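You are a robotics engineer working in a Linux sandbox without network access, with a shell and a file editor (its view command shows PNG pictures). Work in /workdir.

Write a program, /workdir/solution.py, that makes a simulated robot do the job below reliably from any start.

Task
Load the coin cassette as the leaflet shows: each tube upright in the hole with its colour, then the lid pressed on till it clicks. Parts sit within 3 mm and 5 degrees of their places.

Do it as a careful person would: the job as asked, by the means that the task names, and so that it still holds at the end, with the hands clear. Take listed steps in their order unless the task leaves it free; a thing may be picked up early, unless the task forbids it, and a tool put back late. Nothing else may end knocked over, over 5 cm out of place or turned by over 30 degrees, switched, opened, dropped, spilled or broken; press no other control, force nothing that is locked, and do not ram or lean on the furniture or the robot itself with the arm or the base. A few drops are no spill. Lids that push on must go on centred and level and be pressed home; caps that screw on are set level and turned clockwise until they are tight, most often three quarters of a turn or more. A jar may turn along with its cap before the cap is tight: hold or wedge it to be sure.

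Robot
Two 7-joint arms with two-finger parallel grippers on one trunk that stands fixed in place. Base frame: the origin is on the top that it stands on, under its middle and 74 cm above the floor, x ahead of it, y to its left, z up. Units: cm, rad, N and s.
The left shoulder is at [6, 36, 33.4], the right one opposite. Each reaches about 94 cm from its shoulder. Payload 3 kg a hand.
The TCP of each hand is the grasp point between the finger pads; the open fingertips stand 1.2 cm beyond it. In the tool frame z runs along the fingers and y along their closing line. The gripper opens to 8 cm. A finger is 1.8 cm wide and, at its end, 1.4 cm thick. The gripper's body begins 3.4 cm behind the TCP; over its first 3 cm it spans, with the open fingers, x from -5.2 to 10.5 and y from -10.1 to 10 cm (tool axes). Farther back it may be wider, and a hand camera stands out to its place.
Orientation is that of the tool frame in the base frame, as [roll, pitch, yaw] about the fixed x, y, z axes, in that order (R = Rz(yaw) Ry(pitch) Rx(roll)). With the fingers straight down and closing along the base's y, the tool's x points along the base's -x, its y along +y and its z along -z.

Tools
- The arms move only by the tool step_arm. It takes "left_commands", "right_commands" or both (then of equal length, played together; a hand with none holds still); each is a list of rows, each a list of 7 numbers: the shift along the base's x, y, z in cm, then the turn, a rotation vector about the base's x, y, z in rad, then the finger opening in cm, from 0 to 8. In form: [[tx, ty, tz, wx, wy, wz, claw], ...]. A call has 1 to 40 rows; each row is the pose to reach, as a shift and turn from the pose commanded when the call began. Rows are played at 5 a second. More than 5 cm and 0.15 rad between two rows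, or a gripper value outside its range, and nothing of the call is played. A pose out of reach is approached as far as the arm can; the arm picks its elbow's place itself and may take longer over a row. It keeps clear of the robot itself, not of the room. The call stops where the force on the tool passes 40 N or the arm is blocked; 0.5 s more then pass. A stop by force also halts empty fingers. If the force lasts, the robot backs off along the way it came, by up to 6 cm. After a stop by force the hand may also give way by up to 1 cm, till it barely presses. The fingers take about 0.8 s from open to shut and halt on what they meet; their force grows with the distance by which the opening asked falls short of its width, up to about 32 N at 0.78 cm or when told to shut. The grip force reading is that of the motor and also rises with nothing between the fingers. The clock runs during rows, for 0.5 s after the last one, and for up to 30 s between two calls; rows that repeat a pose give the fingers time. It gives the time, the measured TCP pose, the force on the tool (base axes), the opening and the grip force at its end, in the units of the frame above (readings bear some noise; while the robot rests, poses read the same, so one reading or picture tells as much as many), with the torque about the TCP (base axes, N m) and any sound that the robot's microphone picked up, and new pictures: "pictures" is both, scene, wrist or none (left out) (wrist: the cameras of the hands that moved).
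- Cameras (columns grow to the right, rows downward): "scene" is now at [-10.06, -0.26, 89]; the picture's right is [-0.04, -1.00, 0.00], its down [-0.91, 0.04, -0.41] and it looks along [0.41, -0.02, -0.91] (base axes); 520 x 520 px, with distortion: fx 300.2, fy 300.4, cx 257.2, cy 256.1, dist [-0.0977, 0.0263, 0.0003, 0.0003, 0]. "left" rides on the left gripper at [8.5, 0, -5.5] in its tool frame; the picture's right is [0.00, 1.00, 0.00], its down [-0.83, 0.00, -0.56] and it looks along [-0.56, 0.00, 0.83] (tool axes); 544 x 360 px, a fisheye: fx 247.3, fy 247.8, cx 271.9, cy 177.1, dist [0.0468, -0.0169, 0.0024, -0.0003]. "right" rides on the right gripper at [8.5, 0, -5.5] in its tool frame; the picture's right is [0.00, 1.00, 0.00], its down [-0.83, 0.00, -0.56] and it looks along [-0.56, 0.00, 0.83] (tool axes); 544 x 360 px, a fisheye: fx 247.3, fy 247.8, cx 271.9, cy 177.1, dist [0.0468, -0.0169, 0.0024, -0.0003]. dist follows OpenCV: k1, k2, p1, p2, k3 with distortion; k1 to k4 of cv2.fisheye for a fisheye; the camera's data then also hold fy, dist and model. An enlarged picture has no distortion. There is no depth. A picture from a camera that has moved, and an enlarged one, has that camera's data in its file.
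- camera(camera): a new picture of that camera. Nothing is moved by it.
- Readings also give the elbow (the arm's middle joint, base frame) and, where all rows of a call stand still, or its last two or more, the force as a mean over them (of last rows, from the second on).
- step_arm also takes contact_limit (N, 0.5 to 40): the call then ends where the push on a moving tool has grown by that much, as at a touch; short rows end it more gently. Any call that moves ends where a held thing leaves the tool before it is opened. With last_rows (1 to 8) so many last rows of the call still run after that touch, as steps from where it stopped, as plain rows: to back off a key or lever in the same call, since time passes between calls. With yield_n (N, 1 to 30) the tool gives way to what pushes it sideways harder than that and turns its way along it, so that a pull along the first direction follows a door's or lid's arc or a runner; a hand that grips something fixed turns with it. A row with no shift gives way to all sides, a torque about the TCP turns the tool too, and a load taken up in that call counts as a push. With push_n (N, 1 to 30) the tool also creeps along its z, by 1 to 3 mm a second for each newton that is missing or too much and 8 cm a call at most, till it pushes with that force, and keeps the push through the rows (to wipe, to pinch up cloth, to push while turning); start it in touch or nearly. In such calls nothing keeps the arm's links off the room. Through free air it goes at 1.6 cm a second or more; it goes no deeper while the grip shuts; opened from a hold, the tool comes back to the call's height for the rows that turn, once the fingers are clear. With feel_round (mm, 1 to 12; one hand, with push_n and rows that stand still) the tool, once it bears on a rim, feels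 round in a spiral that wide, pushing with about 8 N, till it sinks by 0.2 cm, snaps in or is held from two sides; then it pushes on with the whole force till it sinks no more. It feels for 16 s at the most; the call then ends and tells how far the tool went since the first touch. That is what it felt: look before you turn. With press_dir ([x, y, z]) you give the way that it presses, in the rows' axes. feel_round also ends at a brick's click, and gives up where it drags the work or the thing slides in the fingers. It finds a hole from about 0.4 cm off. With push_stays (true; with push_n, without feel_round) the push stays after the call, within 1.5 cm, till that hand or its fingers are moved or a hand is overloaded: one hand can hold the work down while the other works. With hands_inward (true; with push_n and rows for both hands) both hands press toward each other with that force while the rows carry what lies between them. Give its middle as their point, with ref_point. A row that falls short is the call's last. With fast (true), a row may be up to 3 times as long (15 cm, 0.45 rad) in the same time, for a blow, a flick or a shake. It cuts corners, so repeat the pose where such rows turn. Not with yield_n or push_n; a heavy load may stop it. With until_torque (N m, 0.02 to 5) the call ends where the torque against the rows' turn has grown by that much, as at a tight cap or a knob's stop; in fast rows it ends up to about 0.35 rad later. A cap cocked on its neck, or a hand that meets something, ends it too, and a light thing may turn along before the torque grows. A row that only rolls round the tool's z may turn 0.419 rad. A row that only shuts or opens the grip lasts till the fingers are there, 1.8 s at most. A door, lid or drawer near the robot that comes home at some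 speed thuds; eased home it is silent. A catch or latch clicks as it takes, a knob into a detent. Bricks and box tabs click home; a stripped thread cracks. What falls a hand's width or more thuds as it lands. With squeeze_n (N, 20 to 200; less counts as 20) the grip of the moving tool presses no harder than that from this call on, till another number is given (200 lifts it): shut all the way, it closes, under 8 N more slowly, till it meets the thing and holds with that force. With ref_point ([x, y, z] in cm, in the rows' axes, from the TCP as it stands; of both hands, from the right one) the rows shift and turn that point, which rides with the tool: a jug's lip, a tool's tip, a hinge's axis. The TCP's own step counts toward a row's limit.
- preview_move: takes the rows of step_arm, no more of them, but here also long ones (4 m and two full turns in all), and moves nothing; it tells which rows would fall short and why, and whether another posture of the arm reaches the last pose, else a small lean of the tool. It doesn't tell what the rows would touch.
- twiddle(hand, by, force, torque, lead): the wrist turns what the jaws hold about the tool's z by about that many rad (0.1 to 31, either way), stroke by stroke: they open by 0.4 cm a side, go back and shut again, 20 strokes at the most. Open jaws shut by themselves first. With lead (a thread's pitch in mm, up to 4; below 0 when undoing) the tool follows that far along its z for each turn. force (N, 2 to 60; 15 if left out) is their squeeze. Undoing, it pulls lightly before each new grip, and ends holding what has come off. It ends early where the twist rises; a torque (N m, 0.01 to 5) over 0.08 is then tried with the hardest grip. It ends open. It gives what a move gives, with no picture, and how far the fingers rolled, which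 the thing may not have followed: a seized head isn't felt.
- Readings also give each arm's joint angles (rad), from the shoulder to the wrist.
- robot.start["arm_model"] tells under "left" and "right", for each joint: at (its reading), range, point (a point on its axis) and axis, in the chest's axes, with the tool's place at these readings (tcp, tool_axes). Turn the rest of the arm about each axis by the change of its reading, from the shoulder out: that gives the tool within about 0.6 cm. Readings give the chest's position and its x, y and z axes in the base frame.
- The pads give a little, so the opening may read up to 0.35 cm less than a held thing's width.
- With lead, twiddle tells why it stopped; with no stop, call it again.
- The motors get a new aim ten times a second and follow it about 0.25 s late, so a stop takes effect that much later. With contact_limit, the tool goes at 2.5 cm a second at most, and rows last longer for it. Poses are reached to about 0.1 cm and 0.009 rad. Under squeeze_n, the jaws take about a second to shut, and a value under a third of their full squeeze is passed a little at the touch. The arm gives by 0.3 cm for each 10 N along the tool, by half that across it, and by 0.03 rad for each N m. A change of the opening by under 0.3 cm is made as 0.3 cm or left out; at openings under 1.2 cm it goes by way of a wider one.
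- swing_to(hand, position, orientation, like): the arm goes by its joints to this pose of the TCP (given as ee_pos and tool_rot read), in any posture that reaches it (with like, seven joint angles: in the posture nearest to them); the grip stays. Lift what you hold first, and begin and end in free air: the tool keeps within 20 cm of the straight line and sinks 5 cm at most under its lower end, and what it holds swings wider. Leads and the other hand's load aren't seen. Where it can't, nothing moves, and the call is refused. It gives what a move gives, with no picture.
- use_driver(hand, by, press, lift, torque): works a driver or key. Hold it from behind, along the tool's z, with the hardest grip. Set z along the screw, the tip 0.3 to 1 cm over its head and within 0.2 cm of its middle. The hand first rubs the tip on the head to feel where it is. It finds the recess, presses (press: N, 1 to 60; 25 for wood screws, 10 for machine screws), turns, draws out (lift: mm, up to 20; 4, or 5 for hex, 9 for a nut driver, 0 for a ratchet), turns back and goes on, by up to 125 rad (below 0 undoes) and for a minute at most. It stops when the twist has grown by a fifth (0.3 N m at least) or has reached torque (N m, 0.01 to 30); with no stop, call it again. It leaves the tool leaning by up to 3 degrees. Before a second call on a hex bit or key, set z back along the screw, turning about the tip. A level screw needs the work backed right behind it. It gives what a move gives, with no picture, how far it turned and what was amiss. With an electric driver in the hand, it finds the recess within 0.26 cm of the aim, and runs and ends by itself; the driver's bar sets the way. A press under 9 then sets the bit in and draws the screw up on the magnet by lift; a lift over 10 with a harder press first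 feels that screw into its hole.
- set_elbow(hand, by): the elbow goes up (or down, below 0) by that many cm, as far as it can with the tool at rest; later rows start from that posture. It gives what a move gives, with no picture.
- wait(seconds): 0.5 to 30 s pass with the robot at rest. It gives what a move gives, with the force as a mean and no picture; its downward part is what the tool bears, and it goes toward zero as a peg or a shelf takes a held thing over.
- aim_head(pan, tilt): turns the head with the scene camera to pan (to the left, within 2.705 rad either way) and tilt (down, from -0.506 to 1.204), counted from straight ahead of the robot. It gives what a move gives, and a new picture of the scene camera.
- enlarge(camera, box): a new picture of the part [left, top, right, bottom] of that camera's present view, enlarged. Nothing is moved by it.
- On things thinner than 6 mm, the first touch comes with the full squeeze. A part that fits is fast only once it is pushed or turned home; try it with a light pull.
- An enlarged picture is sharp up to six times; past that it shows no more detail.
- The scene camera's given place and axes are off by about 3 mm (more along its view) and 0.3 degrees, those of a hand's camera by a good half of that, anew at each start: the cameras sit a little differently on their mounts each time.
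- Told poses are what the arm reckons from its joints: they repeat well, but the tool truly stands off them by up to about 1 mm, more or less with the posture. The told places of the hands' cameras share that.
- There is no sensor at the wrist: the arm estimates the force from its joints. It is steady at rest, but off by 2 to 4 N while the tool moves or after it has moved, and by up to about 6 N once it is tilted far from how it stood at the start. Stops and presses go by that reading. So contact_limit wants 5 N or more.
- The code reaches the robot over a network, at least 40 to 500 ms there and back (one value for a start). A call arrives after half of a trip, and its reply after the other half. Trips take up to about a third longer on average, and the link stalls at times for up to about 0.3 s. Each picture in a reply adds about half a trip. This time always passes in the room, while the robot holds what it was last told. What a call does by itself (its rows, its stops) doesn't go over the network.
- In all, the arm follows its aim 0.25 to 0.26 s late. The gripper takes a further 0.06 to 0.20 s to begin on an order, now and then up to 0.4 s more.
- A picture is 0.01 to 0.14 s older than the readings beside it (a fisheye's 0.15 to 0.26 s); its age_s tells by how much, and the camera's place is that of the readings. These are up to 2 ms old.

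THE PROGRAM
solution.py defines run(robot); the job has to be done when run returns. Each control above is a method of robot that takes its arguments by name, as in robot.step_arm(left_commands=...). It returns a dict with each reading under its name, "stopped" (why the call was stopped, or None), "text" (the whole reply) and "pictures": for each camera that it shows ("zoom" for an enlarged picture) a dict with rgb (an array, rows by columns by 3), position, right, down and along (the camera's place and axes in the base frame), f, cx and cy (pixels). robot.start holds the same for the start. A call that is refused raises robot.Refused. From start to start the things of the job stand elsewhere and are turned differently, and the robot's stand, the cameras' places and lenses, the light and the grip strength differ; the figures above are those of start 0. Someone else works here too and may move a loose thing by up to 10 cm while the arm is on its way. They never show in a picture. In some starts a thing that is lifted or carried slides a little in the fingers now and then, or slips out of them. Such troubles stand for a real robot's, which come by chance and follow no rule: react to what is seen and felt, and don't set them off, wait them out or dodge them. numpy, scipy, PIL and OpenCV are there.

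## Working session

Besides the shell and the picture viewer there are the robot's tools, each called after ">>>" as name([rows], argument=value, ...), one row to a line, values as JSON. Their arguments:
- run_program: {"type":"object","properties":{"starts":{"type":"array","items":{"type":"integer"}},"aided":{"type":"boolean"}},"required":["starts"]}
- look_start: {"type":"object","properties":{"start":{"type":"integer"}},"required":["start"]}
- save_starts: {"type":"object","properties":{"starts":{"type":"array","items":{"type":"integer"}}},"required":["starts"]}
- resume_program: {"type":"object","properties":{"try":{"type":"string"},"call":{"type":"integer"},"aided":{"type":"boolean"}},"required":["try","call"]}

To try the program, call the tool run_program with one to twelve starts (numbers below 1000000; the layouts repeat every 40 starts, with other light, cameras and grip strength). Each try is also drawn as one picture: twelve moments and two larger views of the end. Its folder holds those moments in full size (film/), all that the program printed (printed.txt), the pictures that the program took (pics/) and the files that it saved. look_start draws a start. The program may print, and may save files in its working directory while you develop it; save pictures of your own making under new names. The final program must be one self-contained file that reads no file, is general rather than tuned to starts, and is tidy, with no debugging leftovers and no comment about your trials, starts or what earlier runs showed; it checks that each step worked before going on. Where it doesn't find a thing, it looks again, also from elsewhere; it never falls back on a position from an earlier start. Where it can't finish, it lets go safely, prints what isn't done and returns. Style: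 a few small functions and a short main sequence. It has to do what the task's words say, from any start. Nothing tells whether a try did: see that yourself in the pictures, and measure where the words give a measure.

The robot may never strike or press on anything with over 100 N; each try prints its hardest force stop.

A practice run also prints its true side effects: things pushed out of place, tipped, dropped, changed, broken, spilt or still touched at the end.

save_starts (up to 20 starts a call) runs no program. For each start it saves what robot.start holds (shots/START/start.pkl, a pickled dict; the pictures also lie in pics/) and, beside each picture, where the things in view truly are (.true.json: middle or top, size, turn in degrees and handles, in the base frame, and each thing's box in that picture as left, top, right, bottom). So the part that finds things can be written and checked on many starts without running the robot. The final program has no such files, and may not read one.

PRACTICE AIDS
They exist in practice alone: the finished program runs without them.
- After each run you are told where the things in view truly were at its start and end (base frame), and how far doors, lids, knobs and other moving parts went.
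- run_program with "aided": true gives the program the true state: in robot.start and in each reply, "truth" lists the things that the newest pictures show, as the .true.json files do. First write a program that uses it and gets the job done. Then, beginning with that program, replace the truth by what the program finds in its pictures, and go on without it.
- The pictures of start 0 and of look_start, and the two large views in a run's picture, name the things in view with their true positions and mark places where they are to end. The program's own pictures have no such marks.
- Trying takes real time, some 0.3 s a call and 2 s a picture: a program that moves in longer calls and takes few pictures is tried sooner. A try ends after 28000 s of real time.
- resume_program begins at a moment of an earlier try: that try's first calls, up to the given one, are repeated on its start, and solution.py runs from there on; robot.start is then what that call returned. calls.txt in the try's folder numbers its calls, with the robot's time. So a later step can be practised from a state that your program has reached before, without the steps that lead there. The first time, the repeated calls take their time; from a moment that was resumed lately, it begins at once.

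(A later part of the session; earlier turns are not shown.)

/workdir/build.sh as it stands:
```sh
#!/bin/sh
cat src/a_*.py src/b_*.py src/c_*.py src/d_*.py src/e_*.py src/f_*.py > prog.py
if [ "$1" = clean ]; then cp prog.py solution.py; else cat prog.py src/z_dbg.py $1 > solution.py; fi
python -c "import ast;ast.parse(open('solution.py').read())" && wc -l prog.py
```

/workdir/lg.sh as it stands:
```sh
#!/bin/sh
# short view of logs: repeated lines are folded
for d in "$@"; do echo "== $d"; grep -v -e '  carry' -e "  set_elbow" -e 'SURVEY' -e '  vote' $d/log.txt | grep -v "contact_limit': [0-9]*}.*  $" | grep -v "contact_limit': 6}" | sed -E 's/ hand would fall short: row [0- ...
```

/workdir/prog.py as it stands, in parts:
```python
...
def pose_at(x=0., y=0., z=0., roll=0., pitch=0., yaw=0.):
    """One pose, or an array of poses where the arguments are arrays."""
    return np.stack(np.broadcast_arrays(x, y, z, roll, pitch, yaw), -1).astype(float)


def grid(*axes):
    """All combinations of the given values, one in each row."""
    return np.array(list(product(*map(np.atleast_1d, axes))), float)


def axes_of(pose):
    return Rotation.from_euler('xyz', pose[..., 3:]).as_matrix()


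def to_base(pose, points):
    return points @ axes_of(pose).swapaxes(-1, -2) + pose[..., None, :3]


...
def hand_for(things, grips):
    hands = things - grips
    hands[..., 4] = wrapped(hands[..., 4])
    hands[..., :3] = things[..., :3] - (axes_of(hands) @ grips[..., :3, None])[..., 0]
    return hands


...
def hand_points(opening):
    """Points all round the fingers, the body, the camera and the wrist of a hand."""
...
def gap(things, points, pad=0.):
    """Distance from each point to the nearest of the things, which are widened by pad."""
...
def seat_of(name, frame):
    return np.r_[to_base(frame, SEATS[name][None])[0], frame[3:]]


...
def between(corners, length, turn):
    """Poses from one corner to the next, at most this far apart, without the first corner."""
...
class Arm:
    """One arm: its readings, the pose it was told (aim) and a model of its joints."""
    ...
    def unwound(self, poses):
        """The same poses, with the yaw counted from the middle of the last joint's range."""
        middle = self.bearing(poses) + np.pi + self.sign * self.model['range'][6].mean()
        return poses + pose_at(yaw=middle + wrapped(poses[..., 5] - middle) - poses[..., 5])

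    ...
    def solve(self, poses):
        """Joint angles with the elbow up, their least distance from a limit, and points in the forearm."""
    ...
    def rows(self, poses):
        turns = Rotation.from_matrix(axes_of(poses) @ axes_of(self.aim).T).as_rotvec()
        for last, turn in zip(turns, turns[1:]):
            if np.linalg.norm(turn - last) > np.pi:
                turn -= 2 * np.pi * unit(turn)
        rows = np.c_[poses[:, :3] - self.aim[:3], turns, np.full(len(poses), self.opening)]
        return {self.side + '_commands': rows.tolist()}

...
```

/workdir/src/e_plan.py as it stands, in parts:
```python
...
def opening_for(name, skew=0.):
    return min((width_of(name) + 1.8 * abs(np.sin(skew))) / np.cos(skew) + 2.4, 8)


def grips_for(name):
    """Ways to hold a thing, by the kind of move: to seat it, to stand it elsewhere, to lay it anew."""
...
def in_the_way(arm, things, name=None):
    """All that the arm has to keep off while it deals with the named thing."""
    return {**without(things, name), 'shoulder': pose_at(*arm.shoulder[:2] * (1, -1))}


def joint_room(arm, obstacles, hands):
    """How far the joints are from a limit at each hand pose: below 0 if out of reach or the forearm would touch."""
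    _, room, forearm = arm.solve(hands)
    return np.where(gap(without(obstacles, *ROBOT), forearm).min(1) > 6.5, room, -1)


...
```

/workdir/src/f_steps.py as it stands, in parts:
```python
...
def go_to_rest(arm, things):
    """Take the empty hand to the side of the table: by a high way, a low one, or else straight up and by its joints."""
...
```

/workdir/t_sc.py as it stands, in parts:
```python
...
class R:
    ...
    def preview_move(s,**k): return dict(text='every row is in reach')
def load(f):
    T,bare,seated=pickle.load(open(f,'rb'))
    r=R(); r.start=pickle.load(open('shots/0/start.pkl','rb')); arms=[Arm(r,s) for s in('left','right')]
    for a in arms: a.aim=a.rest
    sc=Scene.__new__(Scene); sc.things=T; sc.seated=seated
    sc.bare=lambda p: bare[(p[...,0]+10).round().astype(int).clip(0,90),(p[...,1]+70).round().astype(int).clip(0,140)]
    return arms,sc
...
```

View /workdir/runs/032_start47/film.png

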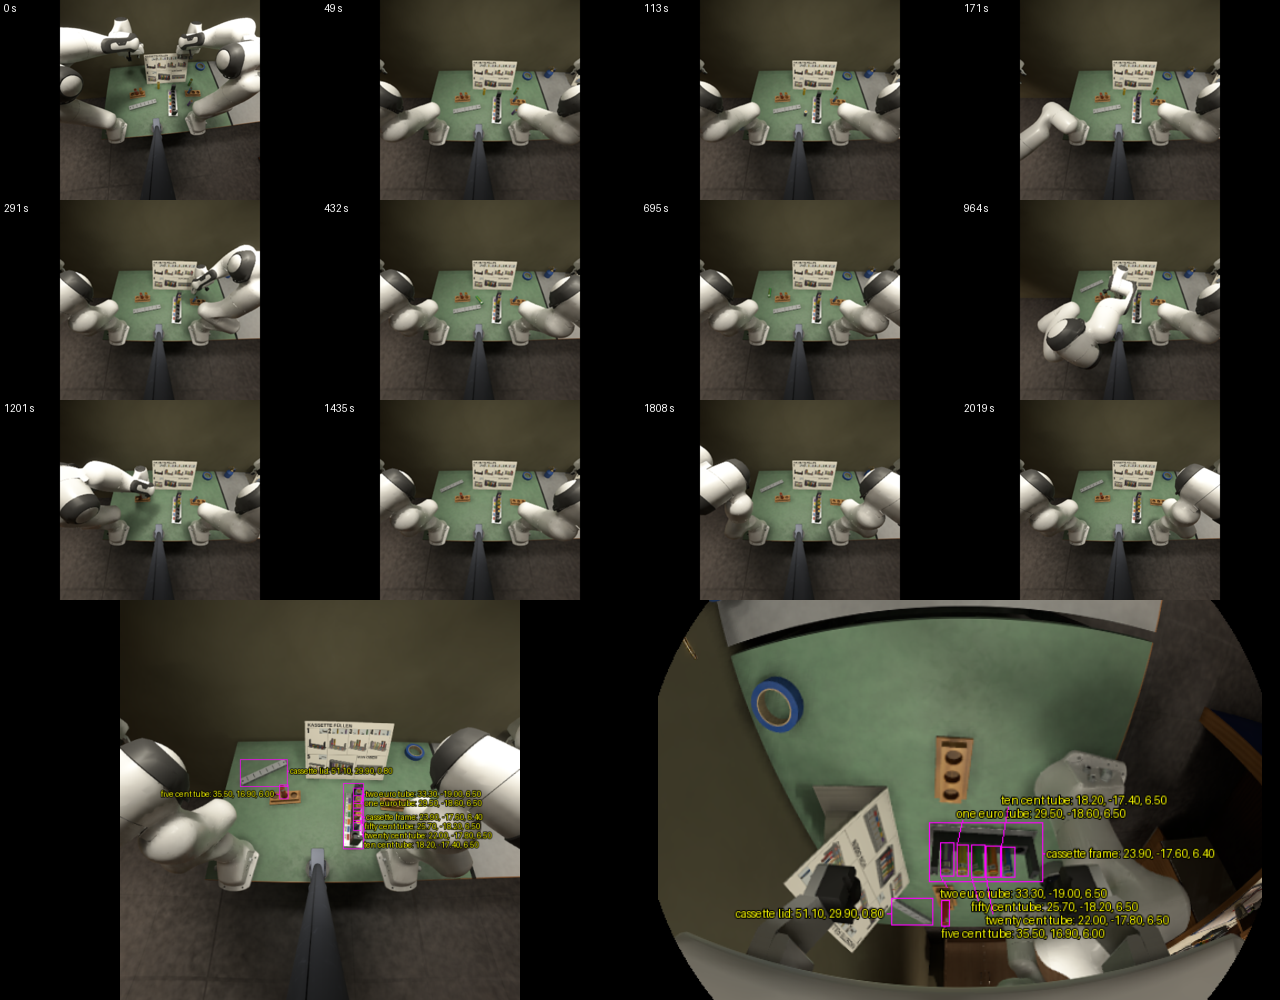

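```bash
cd /workdir && grep -E "PLAN (red|blue|lid)|carry" runs/026_start7/log.txt | tail -12 | cut -c1-400; cat t_sc.py; cat t_plan.py; ls runs/032_start47 | head -100 | tr '\n' ' '; diff <(grep -A12 "^def hand_points" src_v4/a_shapes.py) <(grep -A12 "^def hand_points" src/a_shapes.py); grep -n "shoulder=\|base=\|pole=" src_v4/a_shapes.py
```

```text
[759 1815s] PLAN blue left there [30.   66.   42.    0.    0.15  1.57] [40.64 42.19 18.    0.    0.26  2.07] [40.64 42.19 14.    0.    0.26  2.07] grip [-2.52 -0.   -1.22  0.    1.31  0.  ] top 14 STAND [39.   36.    2.62]
[759 1815s]   carry [40.64 42.19  8.    0.    0.26  2.07] [39.45 35.74 14.    0.   -1.31  2.62] [39.45 35.74 14.    0.   -1.31  2.62]
[821 2010s] PLAN blue left there [30.   66.   42.    0.    0.15  1.57] [38.76 36.09 18.    0.    0.    0.26] [38.76 36.09 14.    0.    0.    0.26] grip [ 0.    0.   -3.05  0.    0.    0.  ] top 15 SEAT 
[821 2010s]   carry [38.76 36.09 15.    0.    0.    0.26] [22.   -8.   15.    0.    0.    0.08] [18.63 -9.96 15.    0.    0.   -0.1 ] [18.63 -9.96 15.    0.    0.   -0.1 ]
[890 2200s] PLAN red left there [30.   66.   42.    0.    0.15  1.57] [35.46 16.98 18.    0.    0.    0.26] [35.46 16.98 14.5   0.    0.    0.26] grip [ 0.    0.   -3.05  0.    0.    0.  ] top 15 SEAT 
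[890 2200s]   carry [35.46 16.98 15.    0.    0.    0.26] [14.82 -9.56 15.    0.    0.   -0.1 ] [14.82 -9.56 15.    0.    0.   -0.1 ]
[954 2341s] PLAN lid right there [ 30.   -66.    42.     0.     0.15   4.71] [24.16 12.05 18.    0.    0.    4.92] [24.16 12.05 14.    0.    0.    4.92] grip [ 0.   0.  -0.7  0.   0.   0. ] top 8 STAND [18.    6.    5.24]
[954 2341s]   carry [24.16 12.05  8.    0.    0.    4.92] [18.    6.    8.    0.    0.    5.24] [18.    6.    7.5   0.    0.    5.24]
[1015 2536s] PLAN lid left there [30.   66.   42.    0.    0.15  1.57] [32.   40.   42.    0.    0.08  1.83] [18.19  6.41 23.    0.    0.    2.1 ] [18.19  6.41 14.    0.    0.    2.1 ] grip [ 0.   0.  -0.7  0.   0.   0. ] top 19 SEAT 
[1015 2536s]   carry [18.19  6.41  8.    0.    0.    2.1 ] [24.85 -4.04 18.9   0.    0.   -0.1 ] [24.85 -4.04 18.9   0.    0.   -0.1 ]
[1058 2633s] PLAN lid left there [30.   66.   42.    0.    0.15  1.57] [32.   40.   42.    0.    0.08  2.3 ] [25.23 -4.56 18.    0.    0.    3.03] [25.23 -4.56 14.    0.    0.    3.03] grip [ 0.   0.  -0.7  0.   0.   0. ] top 19 SEAT 
[1058 2633s]   carry [25.23 -4.56 15.    0.    0.    3.03] [24.91 -4.02 18.9   0.    0.   -0.1 ] [24.91 -4.02 18.9   0.    0.   -0.1 ]
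# planner on a saved scene
import time,sys,pickle,re
exec(open('prog.py').read())
np.set_printoptions(precision=2,suppress=True,linewidth=200)
class R:
    Refused=KeyError
    def preview_move(s,**k): return dict(text='every row is in reach')
def load(f):
    T,bare,seated=pickle.load(open(f,'rb'))
    r=R(); r.start=pickle.load(open('shots/0/start.pkl','rb')); arms=[Arm(r,s) for s in('left','right')]
    for a in arms: a.aim=a.rest
    sc=Scene.__new__(Scene); sc.things=T; sc.seated=seated
    sc.bare=lambda p: bare[(p[...,0]+10).round().astype(int).clip(0,90),(p[...,1]+70).round().astype(int).clip(0,140)]
    return arms,sc
if __name__=='__main__':
    arms,sc=load(sys.argv[1]); name=sys.argv[2]; H=holds_for(arms,sc,name)
    for k in range(3):
        for arm,hand,grip,skew in grasps(H[k],sc.things,name)[:20]: print(k,arm.side,hand[:3],np.degrees(hand[4:]).round(),skew)
import time,sys,pickle
exec(open('prog.py').read())
np.set_printoptions(precision=1,suppress=True,linewidth=200)
class R:
    Refused=KeyError
    def preview_move(s,**k): assert len(list(k.values())[0])<=40; return dict(text='every row is in reach')
C=pickle.load(open('scenes.pkl','rb'))
def setup(st,flip=False):
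    r=R(); r.start=pickle.load(open(f'shots/{st}/start.pkl','rb')); arms=[Arm(r,s) for s in('left','right')]
    for a in arms: a.aim=a.rest
    sc=Scene.__new__(Scene); sc.things={k:v.copy() for k,v in C[st][0].items()}; sc.seated=[]
    sc.bare=lambda p: C[st][1][(p[...,0]+10).round().astype(int).clip(0,90),(p[...,1]+70).round().astype(int).clip(0,140)] | (gap({k:v for k,v in C[st][0].items() if k in SEATS},p*(1,1,0)+(0,0,.5))<2)
    if flip:
        for n in TUBES:
            if abs(sc.things[n][4])>.1: sc.things[n]=sc.things[n]-pose_at(pitch=np.pi)
    return arms,sc
def solve_one(arms,sc,n):
    s=''
    for it in range(6):
        try: m=plan(arms,sc,n)
        except Retry as e: return s+f'**{n} FAIL {sc.things[n][[0,1,5]]} '
        s+=f"{m.name[0]}{m.arm.side[0].upper()}"+(f"DRAG({sc.things[m.name][:2].round().astype(int)}>{m.end[:2].astype(int)})" if m.kind==DRAG else f"z{max(p[2] for p in m.onward):.0f}"+('t'*int(abs(m.grip[4])>.1) if m.kind==SEAT else f"(g{np.degrees(m.grip[4]):.0f} {sc.things[m.name][:2].round().astype(int)})"))+' '
        sc.things[m.name]=m.end
        if m.kind==SEAT: return s
    return s+'**LOOP '
def simulate(st,flip=False):
    arms,sc=setup(st,flip); s=f'{st}{"f"*flip}: '; T=time.time()
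    for n in SEATS:
        s+=solve_one(arms,sc,n); sc.things[n]=seat_of(n,sc.things['frame']); sc.seated.append(n)
    print(s,f'{time.time()-T:.0f}s',flush=True)
if __name__=='__main__':
    for st in map(int,sys.argv[1:]) if sys.argv[1:] else sorted(C): simulate(st)
calls.txt film film.png fit_045_purple.pkl fit_076_purple.pkl fit_086_frame.pkl fit_087_purple.pkl fit_118_yellow.pkl fit_127_frame.pkl fit_128_yellow.pkl fit_153_green.pkl fit_181_green.pkl fit_220_green.pkl fit_255_green.pkl fit_287_green.pkl fit_328_green.pkl fit_358_green.pkl fit_409_lid.pkl fit_443_green.pkl fit_476_green.pkl fit_507_green.pkl fit_516_frame.pkl fit_517_green.pkl fit_543_orange.pkl fit_552_frame.pkl fit_553_orange.pkl fit_600_blue.pkl fit_610_frame.pkl fit_611_blue.pkl log.txt pics printed.txt scene_013.pkl scene_067.pkl scene_104.pkl scene_145.pkl scene_174.pkl scene_211.pkl scene_244.pkl scene_278.pkl scene_319.pkl scene_352.pkl scene_390.pkl scene_432.pkl scene_467.pkl scene_499.pkl scene_536.pkl scene_568.pkl scene_628.pkl scene_642.pkl scene_656.pkl scene_670.pkl scene_684.pkl scene_698.pkl scene_712.pkl scene_726.pkl scene_740.pkl scene_754.pkl scene_768.pkl scene_782.pkl scene_796.pkl scene_810.pkl scene_824.pkl scene_838.pkl solution.py views_013.pkl views_067.pkl views_104.pkl views_145.pkl views_174.pkl views_211.pkl views_244.pkl views_278.pkl views_319.pkl views_352.pkl views_390.pkl views_432.pkl views_467.pkl views_499.pkl views_536.pkl views_568.pkl views_628.pkl views_642.pkl views_656.pkl views_670.pkl views_684.pkl views_698.pkl views_712.pkl views_726.pkl views_740.pkl views_754.pkl views_768.pkl views_782.pkl views_796.pkl views_810.pkl views_824.pkl views_838.pkl 6,9c6,9
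<          grid(np.linspace(-3.2, 3.2, 5), np.linspace(-10.1, 10.1, 13), 3.4),
<          grid(np.r_[-5.2, 5:11.5:1.8], np.linspace(-2.6, 2.6, 4), 3.8), grid((-5.2, 11.5), (-2.6, 0, 2.6), (6.4, 9.5)),
<          rectangle(3.2, 10.1, 6.4, 2)[:, :3], rectangle(3.2, 10.1, 9.3, 3)[:, :3]]
<         + [circle(0, 0, z, 6.5, 14)[:, :3] for z in np.arange(11, 30, 3)])
---
>          grid(np.linspace(-2.3, 2.3, 4), np.linspace(-10.1, 10.1, 13), 3.4),
>          grid(np.r_[-5.2, -3.7, 3.7:11:1.8], np.linspace(-2.2, 2.2, 4), 3.8), grid((-5.2, 10.9), (-2.2, 0, 2.2), (6, 8.5))]
>         + [rectangle(2.5, 10.2, z, 2)[:, :3] for z in (6, 8.5, 11.3, 14)]
>         + [circle(0, 0, z, 5, 14)[:, :3] for z in np.arange(10.5, 29, 3)])
109:    pole=[box(3.5, 3.5, (0, 5)), box((-4, 6.4), 2, (9, 13)), box((-12, 1.5), 1.5, (0, 100))],
111:    base=[box(8.5, 8.5, (0, 42)), box(10, 10, (21, 42))],
112:    shoulder=[box(11, 11, (21, 45))],
```

```bash
cd /workdir && export OMP_NUM_THREADS=1 && cat > tmp.py <<'E'
from t_sc import *
import sys
arms,sc=load('runs/032_start47/scene_628.pkl'); name='red'
arm=arms[0]
for grip in grips_for(name)[0]:
    frame, obstacles = sc.things['frame'], in_the_way(arm, sc.things, name)
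    turn, side, second = grid((0, np.pi), (-1, 1), (0, 1)).T
    aside, rise = (7, 5.5 + 7.5 * second)
    seats = arm.unwound(seat_of(name, frame) + pose_at(yaw=turn))
    hands = hand_for(seats, grip)
    besides = hands + pose_at(*np.outer(axes_of(frame)[:2, 1], side * aside), rise)
    print('grip',np.degrees(grip[4]).round())
    for lab,P in (('seat',hands[::4]),('beside',besides)):
        for h in P:
            pts=to_base(h,hand_points(opening_for(name)))
            g={k:round(float(gap({k:v},pts).min()),1) for k,v in obstacles.items()}
            hp=hand_points(opening_for(name))
            print('  ',lab,h,'room %.2f'%joint_room(arm,obstacles,h[None])[0],{k:(v,hp[gap({k:obstacles[k]},pts).argmin()].round(1).tolist()) for k,v in g.items() if v<1})
E
timeout 200 python tmp.py
```

```text
grip 0.0
   seat [ 14.35 -16.94   9.5    0.     0.     3.05] room 0.75 {'frame': (0.1, [2.3, 0.0, 3.4]), 'base 2': (-0.8, [1.7, 10.2, 14.0]), 'shoulder': (-1.8, [1.7, 10.2, 14.0])}
   seat [ 14.35 -16.94   9.5    0.     0.    -0.09] room 0.77 {'frame': (0.1, [-2.3, 0.0, 3.4]), 'base 2': (-0.8, [-1.7, -10.2, 14.0]), 'shoulder': (-1.8, [-1.7, -10.2, 14.0])}
   beside [14.98 -9.97 15.    0.    0.    3.05] room 0.53 {}
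   beside [14.98 -9.97 22.5   0.    0.    3.05] room 0.57 {}
   beside [ 13.71 -23.91  15.     0.     0.     3.05] room 0.72 {'base 2': (-6.1, [2.5, 9.3, 14.0]), 'shoulder': (-7.1, [2.5, 9.3, 14.0])}
   beside [ 13.71 -23.91  22.5    0.     0.     3.05] room 0.72 {'base 2': (-6.1, [2.5, 9.3, 6.0]), 'shoulder': (-7.1, [2.5, 9.3, 6.0])}
   beside [14.98 -9.97 15.    0.    0.   -0.09] room 0.53 {}
   beside [14.98 -9.97 22.5   0.    0.   -0.09] room 0.57 {}
   beside [ 13.71 -23.91  15.     0.     0.    -0.09] room 1.02 {'base 2': (-6.1, [-2.5, -9.3, 14.0]), 'shoulder': (-7.1, [-2.5, -9.3, 14.0])}
   beside [ 13.71 -23.91  22.5    0.     0.    -0.09] room 1.06 {'base 2': (-6.1, [-2.5, -9.3, 6.0]), 'shoulder': (-7.1, [-2.5, -9.3, 6.0])}
grip -15.0
   seat [ 14.35 -16.94   9.5    0.     0.26   3.05] room 0.24 {'frame': (-0.1, [2.3, 0.0, 3.4]), 'base 2': (-1.6, [1.7, 10.2, 14.0]), 'shoulder': (-2.0, [0.0, 10.2, 14.0])}
   seat [ 14.35 -16.94   9.5    0.     0.26  -0.09] room 0.84 {'frame': (0.9, [-0.9, -2.4, -1.2]), 'blue': (0.5, [2.3, 0.0, 3.4]), 'orange': (-0.4, [7.3, -0.7, 3.8]), 'green': (-0.7, [10.9, -0.7, 3.8]), 'base 2': (0.9, [-1.7, -10.2, 11.3]), 'shoulder': (0.1, [-2.5, -9.3, 11.3])}
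   beside [14.98 -9.97 15.    0.    0.26  3.05] room 0.31 {}
   beside [14.98 -9.97 22.5   0.    0.26  3.05] room 0.44 {}
   beside [ 13.71 -23.91  15.     0.     0.26   3.05] room 0.37 {'base 2': (-7.5, [0.0, 10.2, 14.0]), 'shoulder': (-7.5, [0.0, 10.2, 14.0])}
   beside [ 13.71 -23.91  22.5    0.     0.26   3.05] room 0.44 {'base 2': (-8.2, [1.7, 10.2, 11.3]), 'shoulder': (-9.4, [1.7, 10.2, 14.0])}
   beside [14.98 -9.97 15.    0.    0.26 -0.09] room 0.61 {}
   beside [14.98 -9.97 22.5   0.    0.26 -0.09] room 0.64 {}
   beside [ 13.71 -23.91  15.     0.     0.26  -0.09] room -1.00 {'base 2': (-3.6, [-2.5, -9.3, 11.3]), 'shoulder': (-4.6, [-2.5, -9.3, 11.3])}
   beside [ 13.71 -23.91  22.5    0.     0.26  -0.09] room -1.00 {'base 2': (-5.4, [-2.3, -10.1, 3.4]), 'shoulder': (-5.8, [-2.5, -9.3, 6.0])}
grip 15.0
   seat [ 14.35 -16.94   9.5    0.    -0.26   3.05] room 0.84 {'frame': (0.9, [0.9, 2.4, -1.2]), 'blue': (0.5, [-2.3, 0.0, 3.4]), 'orange': (0.5, [-5.2, 0.7, 3.8]), 'base 2': (0.9, [1.7, 10.2, 11.3]), 'shoulder': (0.1, [2.5, 9.3, 11.3])}
   seat [ 14.35 -16.94   9.5    0.    -0.26  -0.09] room 0.76 {'frame': (-0.1, [-2.3, 0.0, 3.4]), 'base 2': (-1.6, [-1.7, -10.2, 14.0]), 'shoulder': (-2.0, [0.0, -10.2, 14.0])}
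   beside [14.98 -9.97 15.    0.   -0.26  3.05] room 0.61 {}
   beside [14.98 -9.97 22.5   0.   -0.26  3.05] room 0.64 {}
   beside [ 13.71 -23.91  15.     0.    -0.26   3.05] room -1.00 {'base 2': (-3.6, [2.5, 9.3, 11.3]), 'shoulder': (-4.6, [2.5, 9.3, 11.3])}
   beside [ 13.71 -23.91  22.5    0.    -0.26   3.05] room -1.00 {'base 2': (-5.4, [2.3, 10.1, 3.4]), 'shoulder': (-5.8, [2.5, 9.3, 6.0])}
   beside [14.98 -9.97 15.    0.   -0.26 -0.09] room 0.51 {}
   beside [14.98 -9.97 22.5   0.   -0.26 -0.09] room 0.54 {}
   beside [ 13.71 -23.91  15.     0.    -0.26  -0.09] room 1.00 {'base 2': (-7.5, [0.0, -10.2, 14.0]), 'shoulder': (-7.5, [0.0, -10.2, 14.0])}
   beside [ 13.71 -23.91  22.5    0.    -0.26  -0.09] room 1.02 {'base 2': (-8.2, [-1.7, -10.2, 11.3]), 'shoulder': (-9.4, [-1.7, -10.2, 14.0])}
grip -25.0
   seat [ 14.35 -16.94   9.5    0.     0.44   3.05] room -0.03 {'frame': (-0.1, [2.3, -1.7, 3.4]), 'base 2': (-1.7, [-1.7, 10.2, 14.0]), 'shoulder': (-1.9, [-1.7, 10.2, 14.0])}
   seat [ 14.35 -16.94   9.5    0.     0.44  -0.09] room 0.90 {'frame': (0.8, [-0.9, -2.4, -1.2]), 'blue': (-0.1, [2.3, 0.0, 3.4]), 'orange': (-0.3, [7.3, -0.7, 3.8]), 'green': (-0.7, [10.9, -0.7, 3.8])}
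   beside [14.98 -9.97 15.    0.    0.44  3.05] room 0.03 {}
   beside [14.98 -9.97 22.5   0.    0.44  3.05] room 0.20 {}
   beside [ 13.71 -23.91  15.     0.     0.44   3.05] room 0.15 {'base 2': (-7.4, [-1.7, 10.2, 14.0]), 'shoulder': (-7.7, [-2.5, 9.3, 14.0])}
   beside [ 13.71 -23.91  22.5    0.     0.44   3.05] room 0.25 {'base 2': (-8.9, [1.7, 10.2, 11.3]), 'shoulder': (-9.9, [1.7, 10.2, 11.3])}
   beside [14.98 -9.97 15.    0.    0.44 -0.09] room 0.67 {}
   beside [14.98 -9.97 22.5   0.    0.44 -0.09] room 0.70 {}
   beside [ 13.71 -23.91  15.     0.     0.44  -0.09] room -1.00 {'base 2': (-2.8, [-2.5, -9.3, 8.5]), 'shoulder': (-2.8, [-2.5, -7.4, 8.5])}
   beside [ 13.71 -23.91  22.5    0.     0.44  -0.09] room -1.00 {'base 2': (-5.0, [-2.3, -10.1, 3.4]), 'shoulder': (-5.6, [-2.3, -10.1, 3.4])}
grip 25.0
   seat [ 14.35 -16.94   9.5    0.    -0.44   3.05] room 0.90 {'frame': (0.8, [0.9, 2.4, -1.2]), 'blue': (-0.1, [-2.3, 0.0, 3.4]), 'orange': (0.2, [-5.2, 0.7, 3.8])}
   seat [ 14.35 -16.94   9.5    0.    -0.44  -0.09] room 0.78 {'frame': (-0.1, [-2.3, 0.0, 3.4]), 'base 2': (-1.7, [1.7, -10.2, 14.0]), 'shoulder': (-1.9, [1.7, -10.2, 14.0])}
   beside [14.98 -9.97 15.    0.   -0.44  3.05] room 0.67 {}
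   beside [14.98 -9.97 22.5   0.   -0.44  3.05] room 0.70 {}
   beside [ 13.71 -23.91  15.     0.    -0.44   3.05] room -1.00 {'base 2': (-2.8, [2.5, 9.3, 8.5]), 'shoulder': (-2.8, [2.5, 7.4, 8.5])}
   beside [ 13.71 -23.91  22.5    0.    -0.44   3.05] room -1.00 {'base 2': (-5.0, [2.3, 10.1, 3.4]), 'shoulder': (-5.6, [2.3, 10.1, 3.4])}
   beside [14.98 -9.97 15.    0.   -0.44 -0.09] room 0.53 {}
   beside [14.98 -9.97 22.5   0.   -0.44 -0.09] room 0.54 {}
   beside [ 13.71 -23.91  15.     0.    -0.44  -0.09] room 1.01 {'base 2': (-7.4, [1.7, -10.2, 14.0]), 'shoulder': (-7.7, [2.5, -9.3, 14.0])}
   beside [ 13.71 -23.91  22.5    0.    -0.44  -0.09] room 1.02 {'base 2': (-8.9, [-1.7, -10.2, 11.3]), 'shoulder': (-9.9, [-1.7, -10.2, 11.3])}
```

```bash
cd /workdir && cat src/x_prev.py; cat t_prev.py; ls -d runs/030* ; ls runs/030*
```

```text
def run(robot):
    import pickle
    arms = [Arm(robot, side) for side in ('left', 'right')]
    for arm in arms: go_to_rest(arm, {}); print(arm.angles)
    head = View(robot.aim_head(pan=0, tilt=1.1)['pictures']['scene'])
    survey(robot,arms,head)
    rng=np.random.default_rng(0); out=[]
    SOLIDS['robot']=[box((-3,5),3.5,(0,100)),box((0,12),(30,42),(0,40)),box((0,12),(-42,-30),(0,40))]
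    things=dict(table=pose_at(),robot=pose_at())
    while len(out)<420:
        arm=arms[len(out)%2]
        if len(out)%6<4:
            a=rng.uniform(-1.3,2); r=rng.uniform(12,28); x,y=6+r*np.cos(a),-36+r*np.sin(a)
        else:
            a=rng.uniform(-1.7,1.7); r=rng.uniform(9,20); x,y=r*np.cos(a),r*np.sin(a)
        h=arm.unwound(pose_at(x,y,rng.choice([2,8,8]),0,rng.uniform(-1.2,.9),rng.uniform(0,6.28)))
        if arm.solve(np.array([h,over(h)]))[1].min()<.03 or gap(things,to_base(h,hand_points(5))).min()<0: continue
        way=route(arm,things,arm.rest,over(h))
        if not way: continue
        arm.opening=5; rows=arm.rows(between([arm.aim,*way,h],100,.8))
        try: t=robot.preview_move(**rows)['text']
        except robot.Refused as e: t='refused '+str(e)
        out.append((arm.side,h,way,len(list(rows.values())[0]),t))
    pickle.dump(out,open('prev.pkl','wb'))
import pickle,re,collections
exec(open('prog.py').read())
np.set_printoptions(precision=2,suppress=True,linewidth=200)
class R: pass
r=R(); r.start=pickle.load(open('shots/23/start.pkl','rb')); A={s:Arm(r,s) for s in('left','right')}
D=pickle.load(open('runs/012_start23/prev.pkl','rb'))
C=collections.defaultdict(list)
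for side,h,way,n,t in D:
    why='ok' if 'every row' in t else re.search(r'\(row \d+: ([^;]*)',t).group(1) if '(row' in t else t[:50]
    a=A[side]; S=between([a.rest,*way,h],3,.2); q,room,J=a.solve(S); P=to_base(S,hand_points(5))
    F=np.linspace(J[:,3],J[:,4],8,axis=1)
    def col(P,c,z0,z1):
        d=np.hypot(P[...,0]-c[0],P[...,1]-c[1]); m=(P[...,2]>z0)&(P[...,2]<z1); return d[m].min() if m.any() else 40
    C[side,why].append([col(P,(6,-36),0,18),col(P,(6,-36),18,45),col(F,(6,-36),0,50),col(P,(0,0),0,14),col(P,(0,0),14,100),col(F,(0,0),0,100),room.min()])
for k,v in C.items():
    v=np.array(v); print(k,len(v)); 
    if k[1]=='ok': print('   min',v.min(0),'\n   p5 ',np.percentile(v,5,axis=0))
    else: print('   p50',np.percentile(v,50,axis=0),'\n   p90',np.percentile(v,90,axis=0),'\n   max',v.max(0))
runs/030_start2
calls.txt
film
film.png
hand.pkl
log.txt
pics
printed.txt
solution.py
```

```bash
cd /workdir && ls -d runs/*start59; W=190 ./lg.sh runs/02*_start59 | head -70; echo; W=190 ./lg.sh runs/026_start7 | head -80
```

```text
runs/028_start59
runs/031_start59
== runs/028_start59
[24] PLAN purple left grip [ 0. 0. -3.05 0. 0. 0. ] top 15 SEAT 
[50] swing_to left 0 [1.3, 30.82, 65.3] [-0.9, -0.5, -0.0, 2.3, 0.1, 1.4, -2.5] 
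[65] PLAN yellow right grip [ 0. 0. -3.05 0. 0. 0. ] top 15 SEAT 
[92] swing_to right 0 [1.2, -30.69, 65.29] [-0.9, -0.5, -0.0, 2.3, 0.1, 1.4, -2.5] 
[99] preview left would meet the robot's body; short by 0.6 cm and 0.0 rad
[106] PLAN green left grip [ 2.04 0. -1.84 0. -0.84 0. ] top 23 STAND [39. 39. 1.05]
[112] preview left would meet the other arm; short by 1.1 cm and 0.0 rad
   +7 more
[132] RETRY green: no way to reach it
[149] preview left would meet the other arm; short by 0.7 cm and 0.0 rad
[153] preview left hand would fall short: row 8, 9, 10 (row 8: joint 6 at its end (1 is at the shoulder); short by 7.2 cm and 0.262 rad
[157] PLAN green left grip [ 2.04 0. -1.84 0. -0.84 0. ] top 23 STAND [42. 39. 1.57]
[163] preview left would meet the other arm; short by 0.5 cm and 0.0 rad
   +7 more
[183] RETRY green: no way to reach it
[206] PLAN green left grip [ 2.04 0. -1.84 0. -0.84 0. ] top 23 STAND [39. 39. 1.05]
[212] preview left would meet the other arm; short by 0.6 cm and 0.0 rad
   +7 more
[226] swing_to left 0 [15.2, 47.4, 62.6] [-1.5, 0.4, 1.5, 2.1, -1.1, 2.1, -2.3] stopped (left hand): the arm was blocked (hand on something outside)
[230] RETRY green: no way to reach it
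[233] swing_to left 0 [1.2, 30.69, 65.29] [-0.9, -0.5, -0.0, 2.3, 0.1, 1.4, -2.5] 
[256] PLAN green left grip [ 2.04 0. -1.84 0. -0.84 0. ] top 23 STAND [39. 39. 1.57]
[262] preview left would meet the other arm; short by 0.5 cm and 0.0 rad
   +7 more
[282] RETRY green: no way to reach it
[305] PLAN green left grip [ 2.04 0. -1.84 0. -0.84 0. ] top 23 STAND [39. 39. 1.05]
[311] preview left would meet the other arm; short by 6.0 cm and 0.0 rad
   +7 more
[331] RETRY green: no way to reach it
[354] PLAN green left grip [ 2.04 0. -1.84 0. -0.84 0. ] top 23 STAND [42. 39. 1.05]
[360] preview left would meet the other arm; short by 0.3 cm and 0.0 rad
   +7 more
[374] swing_to left 0 [1.19, 30.79, 65.3] [-0.9, -0.5, -0.1, 2.3, 0.1, 1.4, -2.5] 
[382] RETRY green: no way to reach it
[405] preview left hand would fall short: row 8, 9, 10 (row 8: joint 5, 6 at its end (1 is at the shoulder); short by 5.7 cm and 0.227 rad
[406] preview left would meet the other arm; short by 1.8 cm and 0.087 rad
[407] PLAN green left grip [ 2.04 0. -1.84 0. -0.84 0. ] top 23 STAND [39. 39. 1.05]
[413] preview left would meet the other arm; short by 6.0 cm and 0.0 rad
   +7 more
[434] RETRY green: no way to reach it
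[457] PLAN green left grip [ 2.04 0. -1.84 0. -0.84 0. ] top 23 STAND [42. 39. 1.05]
[463] preview left would meet the robot's body; short by 5.6 cm and 0.0 rad
   +7 more
[477] swing_to left 0 [1.2, 30.69, 65.29] [-0.9, -0.5, -0.0, 2.3, 0.1, 1.4, -2.5] 
[485] RETRY green: no way to reach it
[508] PLAN green left grip [ 2.04 0. -1.84 0. -0.84 0. ] top 32 STAND [39. 39. 1.05]
[514] preview left would meet the robot's body; short by 5.5 cm and 0.0 rad
   +7 more
[535] RETRY green: no way to reach it
[558] PLAN green left grip [ 2.04 0. -1.84 0. -0.84 0. ] top 23 STAND [39. 39. 1.05]
[564] preview left would meet the robot's body; short by 0.3 cm and 0.0 rad
   +7 more
[578] swing_to left 0 [1.21, 30.71, 65.3] [-0.9, -0.5, -0.0, 2.3, 0.1, 1.4, -2.5] 
[586] RETRY green: no way to reach it
[609] PLAN green left grip [ 2.04 0. -1.84 0. -0.84 0. ] top 23 STAND [39. 39. 1.05]
[615] preview left would meet the robot's body; short by 5.6 cm and 0.0 rad
   +7 more
[636] RETRY green: no way to reach it
[659] preview left hand would fall short: row 8, 9, 10 (row 8: joint 6 at its end (1 is at the shoulder); short by 5.0 cm and 0.209 rad
[660] PLAN green left grip [ 2.04 0. -1.84 0. -0.84 0. ] top 23 STAND [39. 39. 1.05]
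[666] preview left would meet the robot's body; short by 5.8 cm and 0.0 rad
   +7 more
[680] swing_to left 0 [1.21, 30.69, 65.31] [-0.9, -0.5, -0.0, 2.3, 0.1, 1.4, -2.5] 
[686] RETRY green: no way to reach it
[709] preview left hand would fall short: row 10, 11, 12 (row 10: joint 5, 6 at its end (1 is at the shoulder); short by 18.6 cm and 0.524 rad
   +2 more
[712] preview left would meet the other arm; short by 4.5 cm and 0.279 rad
   +1 more
[714] preview left hand would fall short: row 11, 12, 13 (row 11: joint 5, 6 at its end (1 is at the shoulder); short by 18.6 cm and 0.524 rad

== runs/026_start7
[32] preview right would meet the robot's body; short by 2.5 cm and 0.0 rad
   +7 more
[46] PLAN purple right grip [ 2.04 0. -1.84 0. -0.84 0. ] top 15 STAND [18. 3. 5.24]
[82] PLAN purple right grip [ 0. 0. -3.05 0. 0. 0. ] top 15 SEAT 
[123] PLAN yellow left grip [ 0. 0. -3.05 0. 0. 0. ] top 15 SEAT 
[135] step left {} [34.34, -8.8, 13.83] F [1.7, 1.5, 1.2] w 0.0 the held thing left the tool
[135] RETRY the held thing left the tool
[143] swing_to left 0 [1.2, 30.8, 65.29] [-0.9, -0.5, -0.0, 2.3, 0.1, 1.4, -2.5] 
[168] PLAN yellow left grip [ 0. 0. -3.05 0. 0. 0. ] top 15 SEAT 
[194] swing_to left 0 [1.29, 30.59, 65.31] [-0.9, -0.5, -0.0, 2.3, 0.1, 1.4, -2.5] 
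[220] PLAN green right grip [ 0. 0. -2.75 0. 0. 0. ] top 15 STAND [54. 21. 4.19]
[254] PLAN green left grip [ 0. 0. -3.05 0. 0. 0. ] top 18 SEAT 
[263] step left {} [53.83, 20.97, 17.98] F [2.7, 1.2, -0.9] w 0.0 the held thing left the tool
[263] RETRY the held thing left the tool
[305] PLAN green left grip [-2.58 0. -1. 0. 1.31 0. ] top 14 STAND [51. 30. 4.19]
[315] step left {} [51.12, 30.29, 13.94] F [1.2, 0.3, -0.5] w 0.0 the held thing left the tool
[315] RETRY the held thing left the tool
[359] PLAN green left grip [-2.58 -0. -1. 0. 1.31 0. ] top 14 STAND [48. 36. 0.52]
[393] PLAN green left grip [ 0. 0. -3.05 0. 0. 0. ] top 15 SEAT 
[402] step left {} [47.79, 35.8, 11.8] F [1.6, 0.0, 2.1] w 2.62 the force on the tool passed its limit at 41 N (the readings 
[402] RETRY the force on the tool passed its limit at 41 N (the readings are from after the stop)
[439] PLAN green left grip [ 0. 0. -3.05 0. 0. 0. ] top 18 SEAT 
[477] PLAN orange left grip [ 0. 0. -3.05 0. 0. 0. ] top 15 SEAT 
[480] fit orange [35.687, 12.404, 5.95, 0.0, 0.0, 1.571] -> [35.677, 11.901, 5.76, 0.0, 0.0, 1.571] q [0.75, 0.75] col 0.39
[503] swing_to left 0 [1.2, 30.6, 65.29] [-0.9, -0.5, -0.0, 2.3, 0.1, 1.4, -2.5] 
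[507] RETRY yellow: no way to reach it
[521] RETRY yellow: no way to reach it
[535] RETRY yellow: no way to reach it
[552] preview left would meet the other arm; short by 1.6 cm and 0.105 rad
   +3 more
[563] PLAN blue left grip [ 0. 0. -3.05 0. 0. 0. ] top 23 SEAT 
[574] step left {} [25.79, -24.18, 23.04] F [0.9, -0.8, 0.1] w 0.0 the held thing left the tool
[574] RETRY the held thing left the tool
[628] PLAN blue right grip [ 0.83 -0. -1.91 0. 2.44 0. ] top 18 LAY [ 48. -45. 2.62]
[642] step right {'contact_limit': 15} [49.74, -46.01, 7.75] F [-2.2, -2.7, 2.2] w 0.0 the held thing left the tool
[642] RETRY the held thing left the tool
[696] PLAN blue right grip [ 1.99 0. -3.29 0. 2.44 0. ] top 23 LAY [42. 39. 2.09]
[723] RETRY purple: no way to reach it
[759] PLAN blue left grip [-2.52 -0. -1.22 0. 1.31 0. ] top 14 STAND [39. 36. 2.62]
[762] fit blue [41.959, 39.779, 1.168, 0.0, 1.571, 2.071] -> [41.827, 39.509, 1.058, 0.0, 1.571, 2.03] q [0.51, 0.53] col 0.84
[783] RETRY green: no way to reach it
[797] RETRY purple: no way to reach it
[821] PLAN blue left grip [ 0. 0. -3.05 0. 0. 0. ] top 15 SEAT 
[842] preview left would meet the other arm; short by 0.8 cm and 0.0 rad
   +3 more
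[846] RETRY the left hand fell short
[848] swing_to left 0 [2.32, 29.89, 65.31] [-1.0, -0.5, 0.0, 2.3, 0.1, 1.4, -2.5] 
[852] RETRY yellow: no way to reach it
[866] RETRY purple: no way to reach it
[890] PLAN red left grip [ 0. 0. -3.05 0. 0. 0. ] top 15 SEAT 
[911] RETRY the left hand fell short
[914] swing_to left 0 [1.31, 30.79, 65.31] [-0.9, -0.5, -0.0, 2.3, 0.1, 1.4, -2.5] 
[918] RETRY purple: no way to reach it
[954] PLAN lid right grip [ 0. 0. -0.7 0. 0. 0. ] top 8 STAND [18. 6. 5.24]
[980] RETRY purple: no way to reach it
[994] RETRY yellow: no way to reach it
[1015] PLAN lid left grip [ 0. 0. -0.7 0. 0. 0. ] top 19 SEAT 
[1032] step left {} [24.49, -8.02, 18.98] F [1.8, 1.4, 0.4] w 0.0 the held thing left the tool
[1032] RETRY the held thing left the tool
[1058] PLAN lid left grip [ 0. 0. -0.7 0. 0. 0. ] top 19 SEAT 
[1074] fit lid [0.0, 0.0, -0.7, 0.0, 0.0, 0.0] -> [-0.053, 0.112, -0.974, 0.0, -0.003, -0.002] q [0.66, 0.65, 0.66] col 0.40
[1079] step left {'contact_limit': 22} [23.68, -18.02, 13.37] F [1.7, 0.2, 2.9] w 4.14 the force on the tool changed by as much as was asked; the snap
[1088] RETRY lid: no way to reach it
[1102] END
```

```bash
cd /workdir && cat > src/x_prev.py <<'E'

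def run(robot):
    import pickle
    arms = [Arm(robot, side) for side in ('left', 'right')]
    for arm in arms: go_to_rest(arm, {})
    rng=np.random.default_rng(0); out=[]
    def ask(arm, way):
        try: return robot.preview_move(**arm.rows(between([arm.aim,*way],100,.8)))['text']
        except robot.Refused as e: return 'refused '+str(e)
    while len(out)<260:
        arm=arms[len(out)%4==3]; arm.opening=5
        a=rng.uniform(.1,1.9); z=rng.choice([2,8,9.5,15,15,22]); pitch=rng.choice([0,0,0,-.26,.26,-.44,.44,-.7,.7,-1])
        yaw=rng.uniform(0,6.28)
        at=lambda r: pose_at(6+r*np.cos(a),-36+r*np.sin(a),z,0,pitch,yaw)
        yaw=arm.unwound(at(22))[5]
        P=np.array([at(r) for r in (28,24,20,17)])
        if arm.solve(P)[1].min()<.05: continue
        lead=[np.r_[35,10 if arm.sign>0 else -30,35,P[0][3:]],np.r_[35,P[0][1],max(z,15),P[0][3:]]]
        r0=28 if a<1.3 else 25
        t=ask(arm,lead+[at(r0)])
        if 'every row' not in t: out.append((arm.side,at(r0),None,t)); continue
        lo,hi=9,r0
        for _ in range(5):
            m=(lo+hi)/2; u=ask(arm,lead+[at(r0),at(m)])
            if 'every row' in u: hi=m
            else: lo=m; t=u
        out.append((arm.side,at(hi),hi,t))
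    pickle.dump((out,robot.start['arm_model']),open('prev.pkl','wb'))
E
./build.sh src/x_prev.py
```

```text
1206 prog.py
```

>>> run_program(starts=[47], aided=true)

```text
start 47: the program ran to its end; ended at 143 s after 1268 calls; force stops 0; side effects: none; picture: runs/033_start47/film.png
truly, at the start (base frame, cm): cassette frame middle [23.9, -17.6, 6.4], turned 174.0 degrees; two euro tube middle [19.4, -32.9, 5.3], turned 74.0 degrees; one euro tube middle [41.1, -5.3, 5.3], turned -164.0 degrees; fifty cent tube middle [41.9, -38.3, 5.3], turned -111.0 degrees; twenty cent tube middle [35.8, 12.1, 6.0], turned -58.0 degrees; ten cent tube middle [31.9, -35.3, 6.0], turned -104.0 degrees; five cent tube middle [35.5, 16.9, 6.0], turned -69.0 degrees; cassette lid middle [24.0, 11.6, 0.8], turned 101.0 degrees; leaflet middle [56.3, -14.8, 13.3], turned -91.0 degrees; tube stand middle [35.5, 16.9, 1.4], turned -86.0 degrees; masking tape middle [65.8, -58.0, 1.3], turned -90.0 degrees; tube stand middle [31.5, -40.1, 1.4], turned -95.0 degrees
truly, at the end (base frame, cm): cassette frame middle [23.9, -17.6, 6.4], turned 174.0 degrees; two euro tube middle [19.4, -32.9, 5.3], turned 74.0 degrees; one euro tube middle [41.1, -5.3, 5.3], turned -164.0 degrees; fifty cent tube middle [41.9, -38.3, 5.3], turned -111.0 degrees; twenty cent tube middle [35.8, 12.1, 6.0], turned -58.0 degrees; ten cent tube middle [31.9, -35.3, 6.0], turned -104.0 degrees; five cent tube middle [35.5, 16.9, 6.0], turned -69.0 degrees; cassette lid middle [24.0, 11.6, 0.8], turned 101.0 degrees
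```

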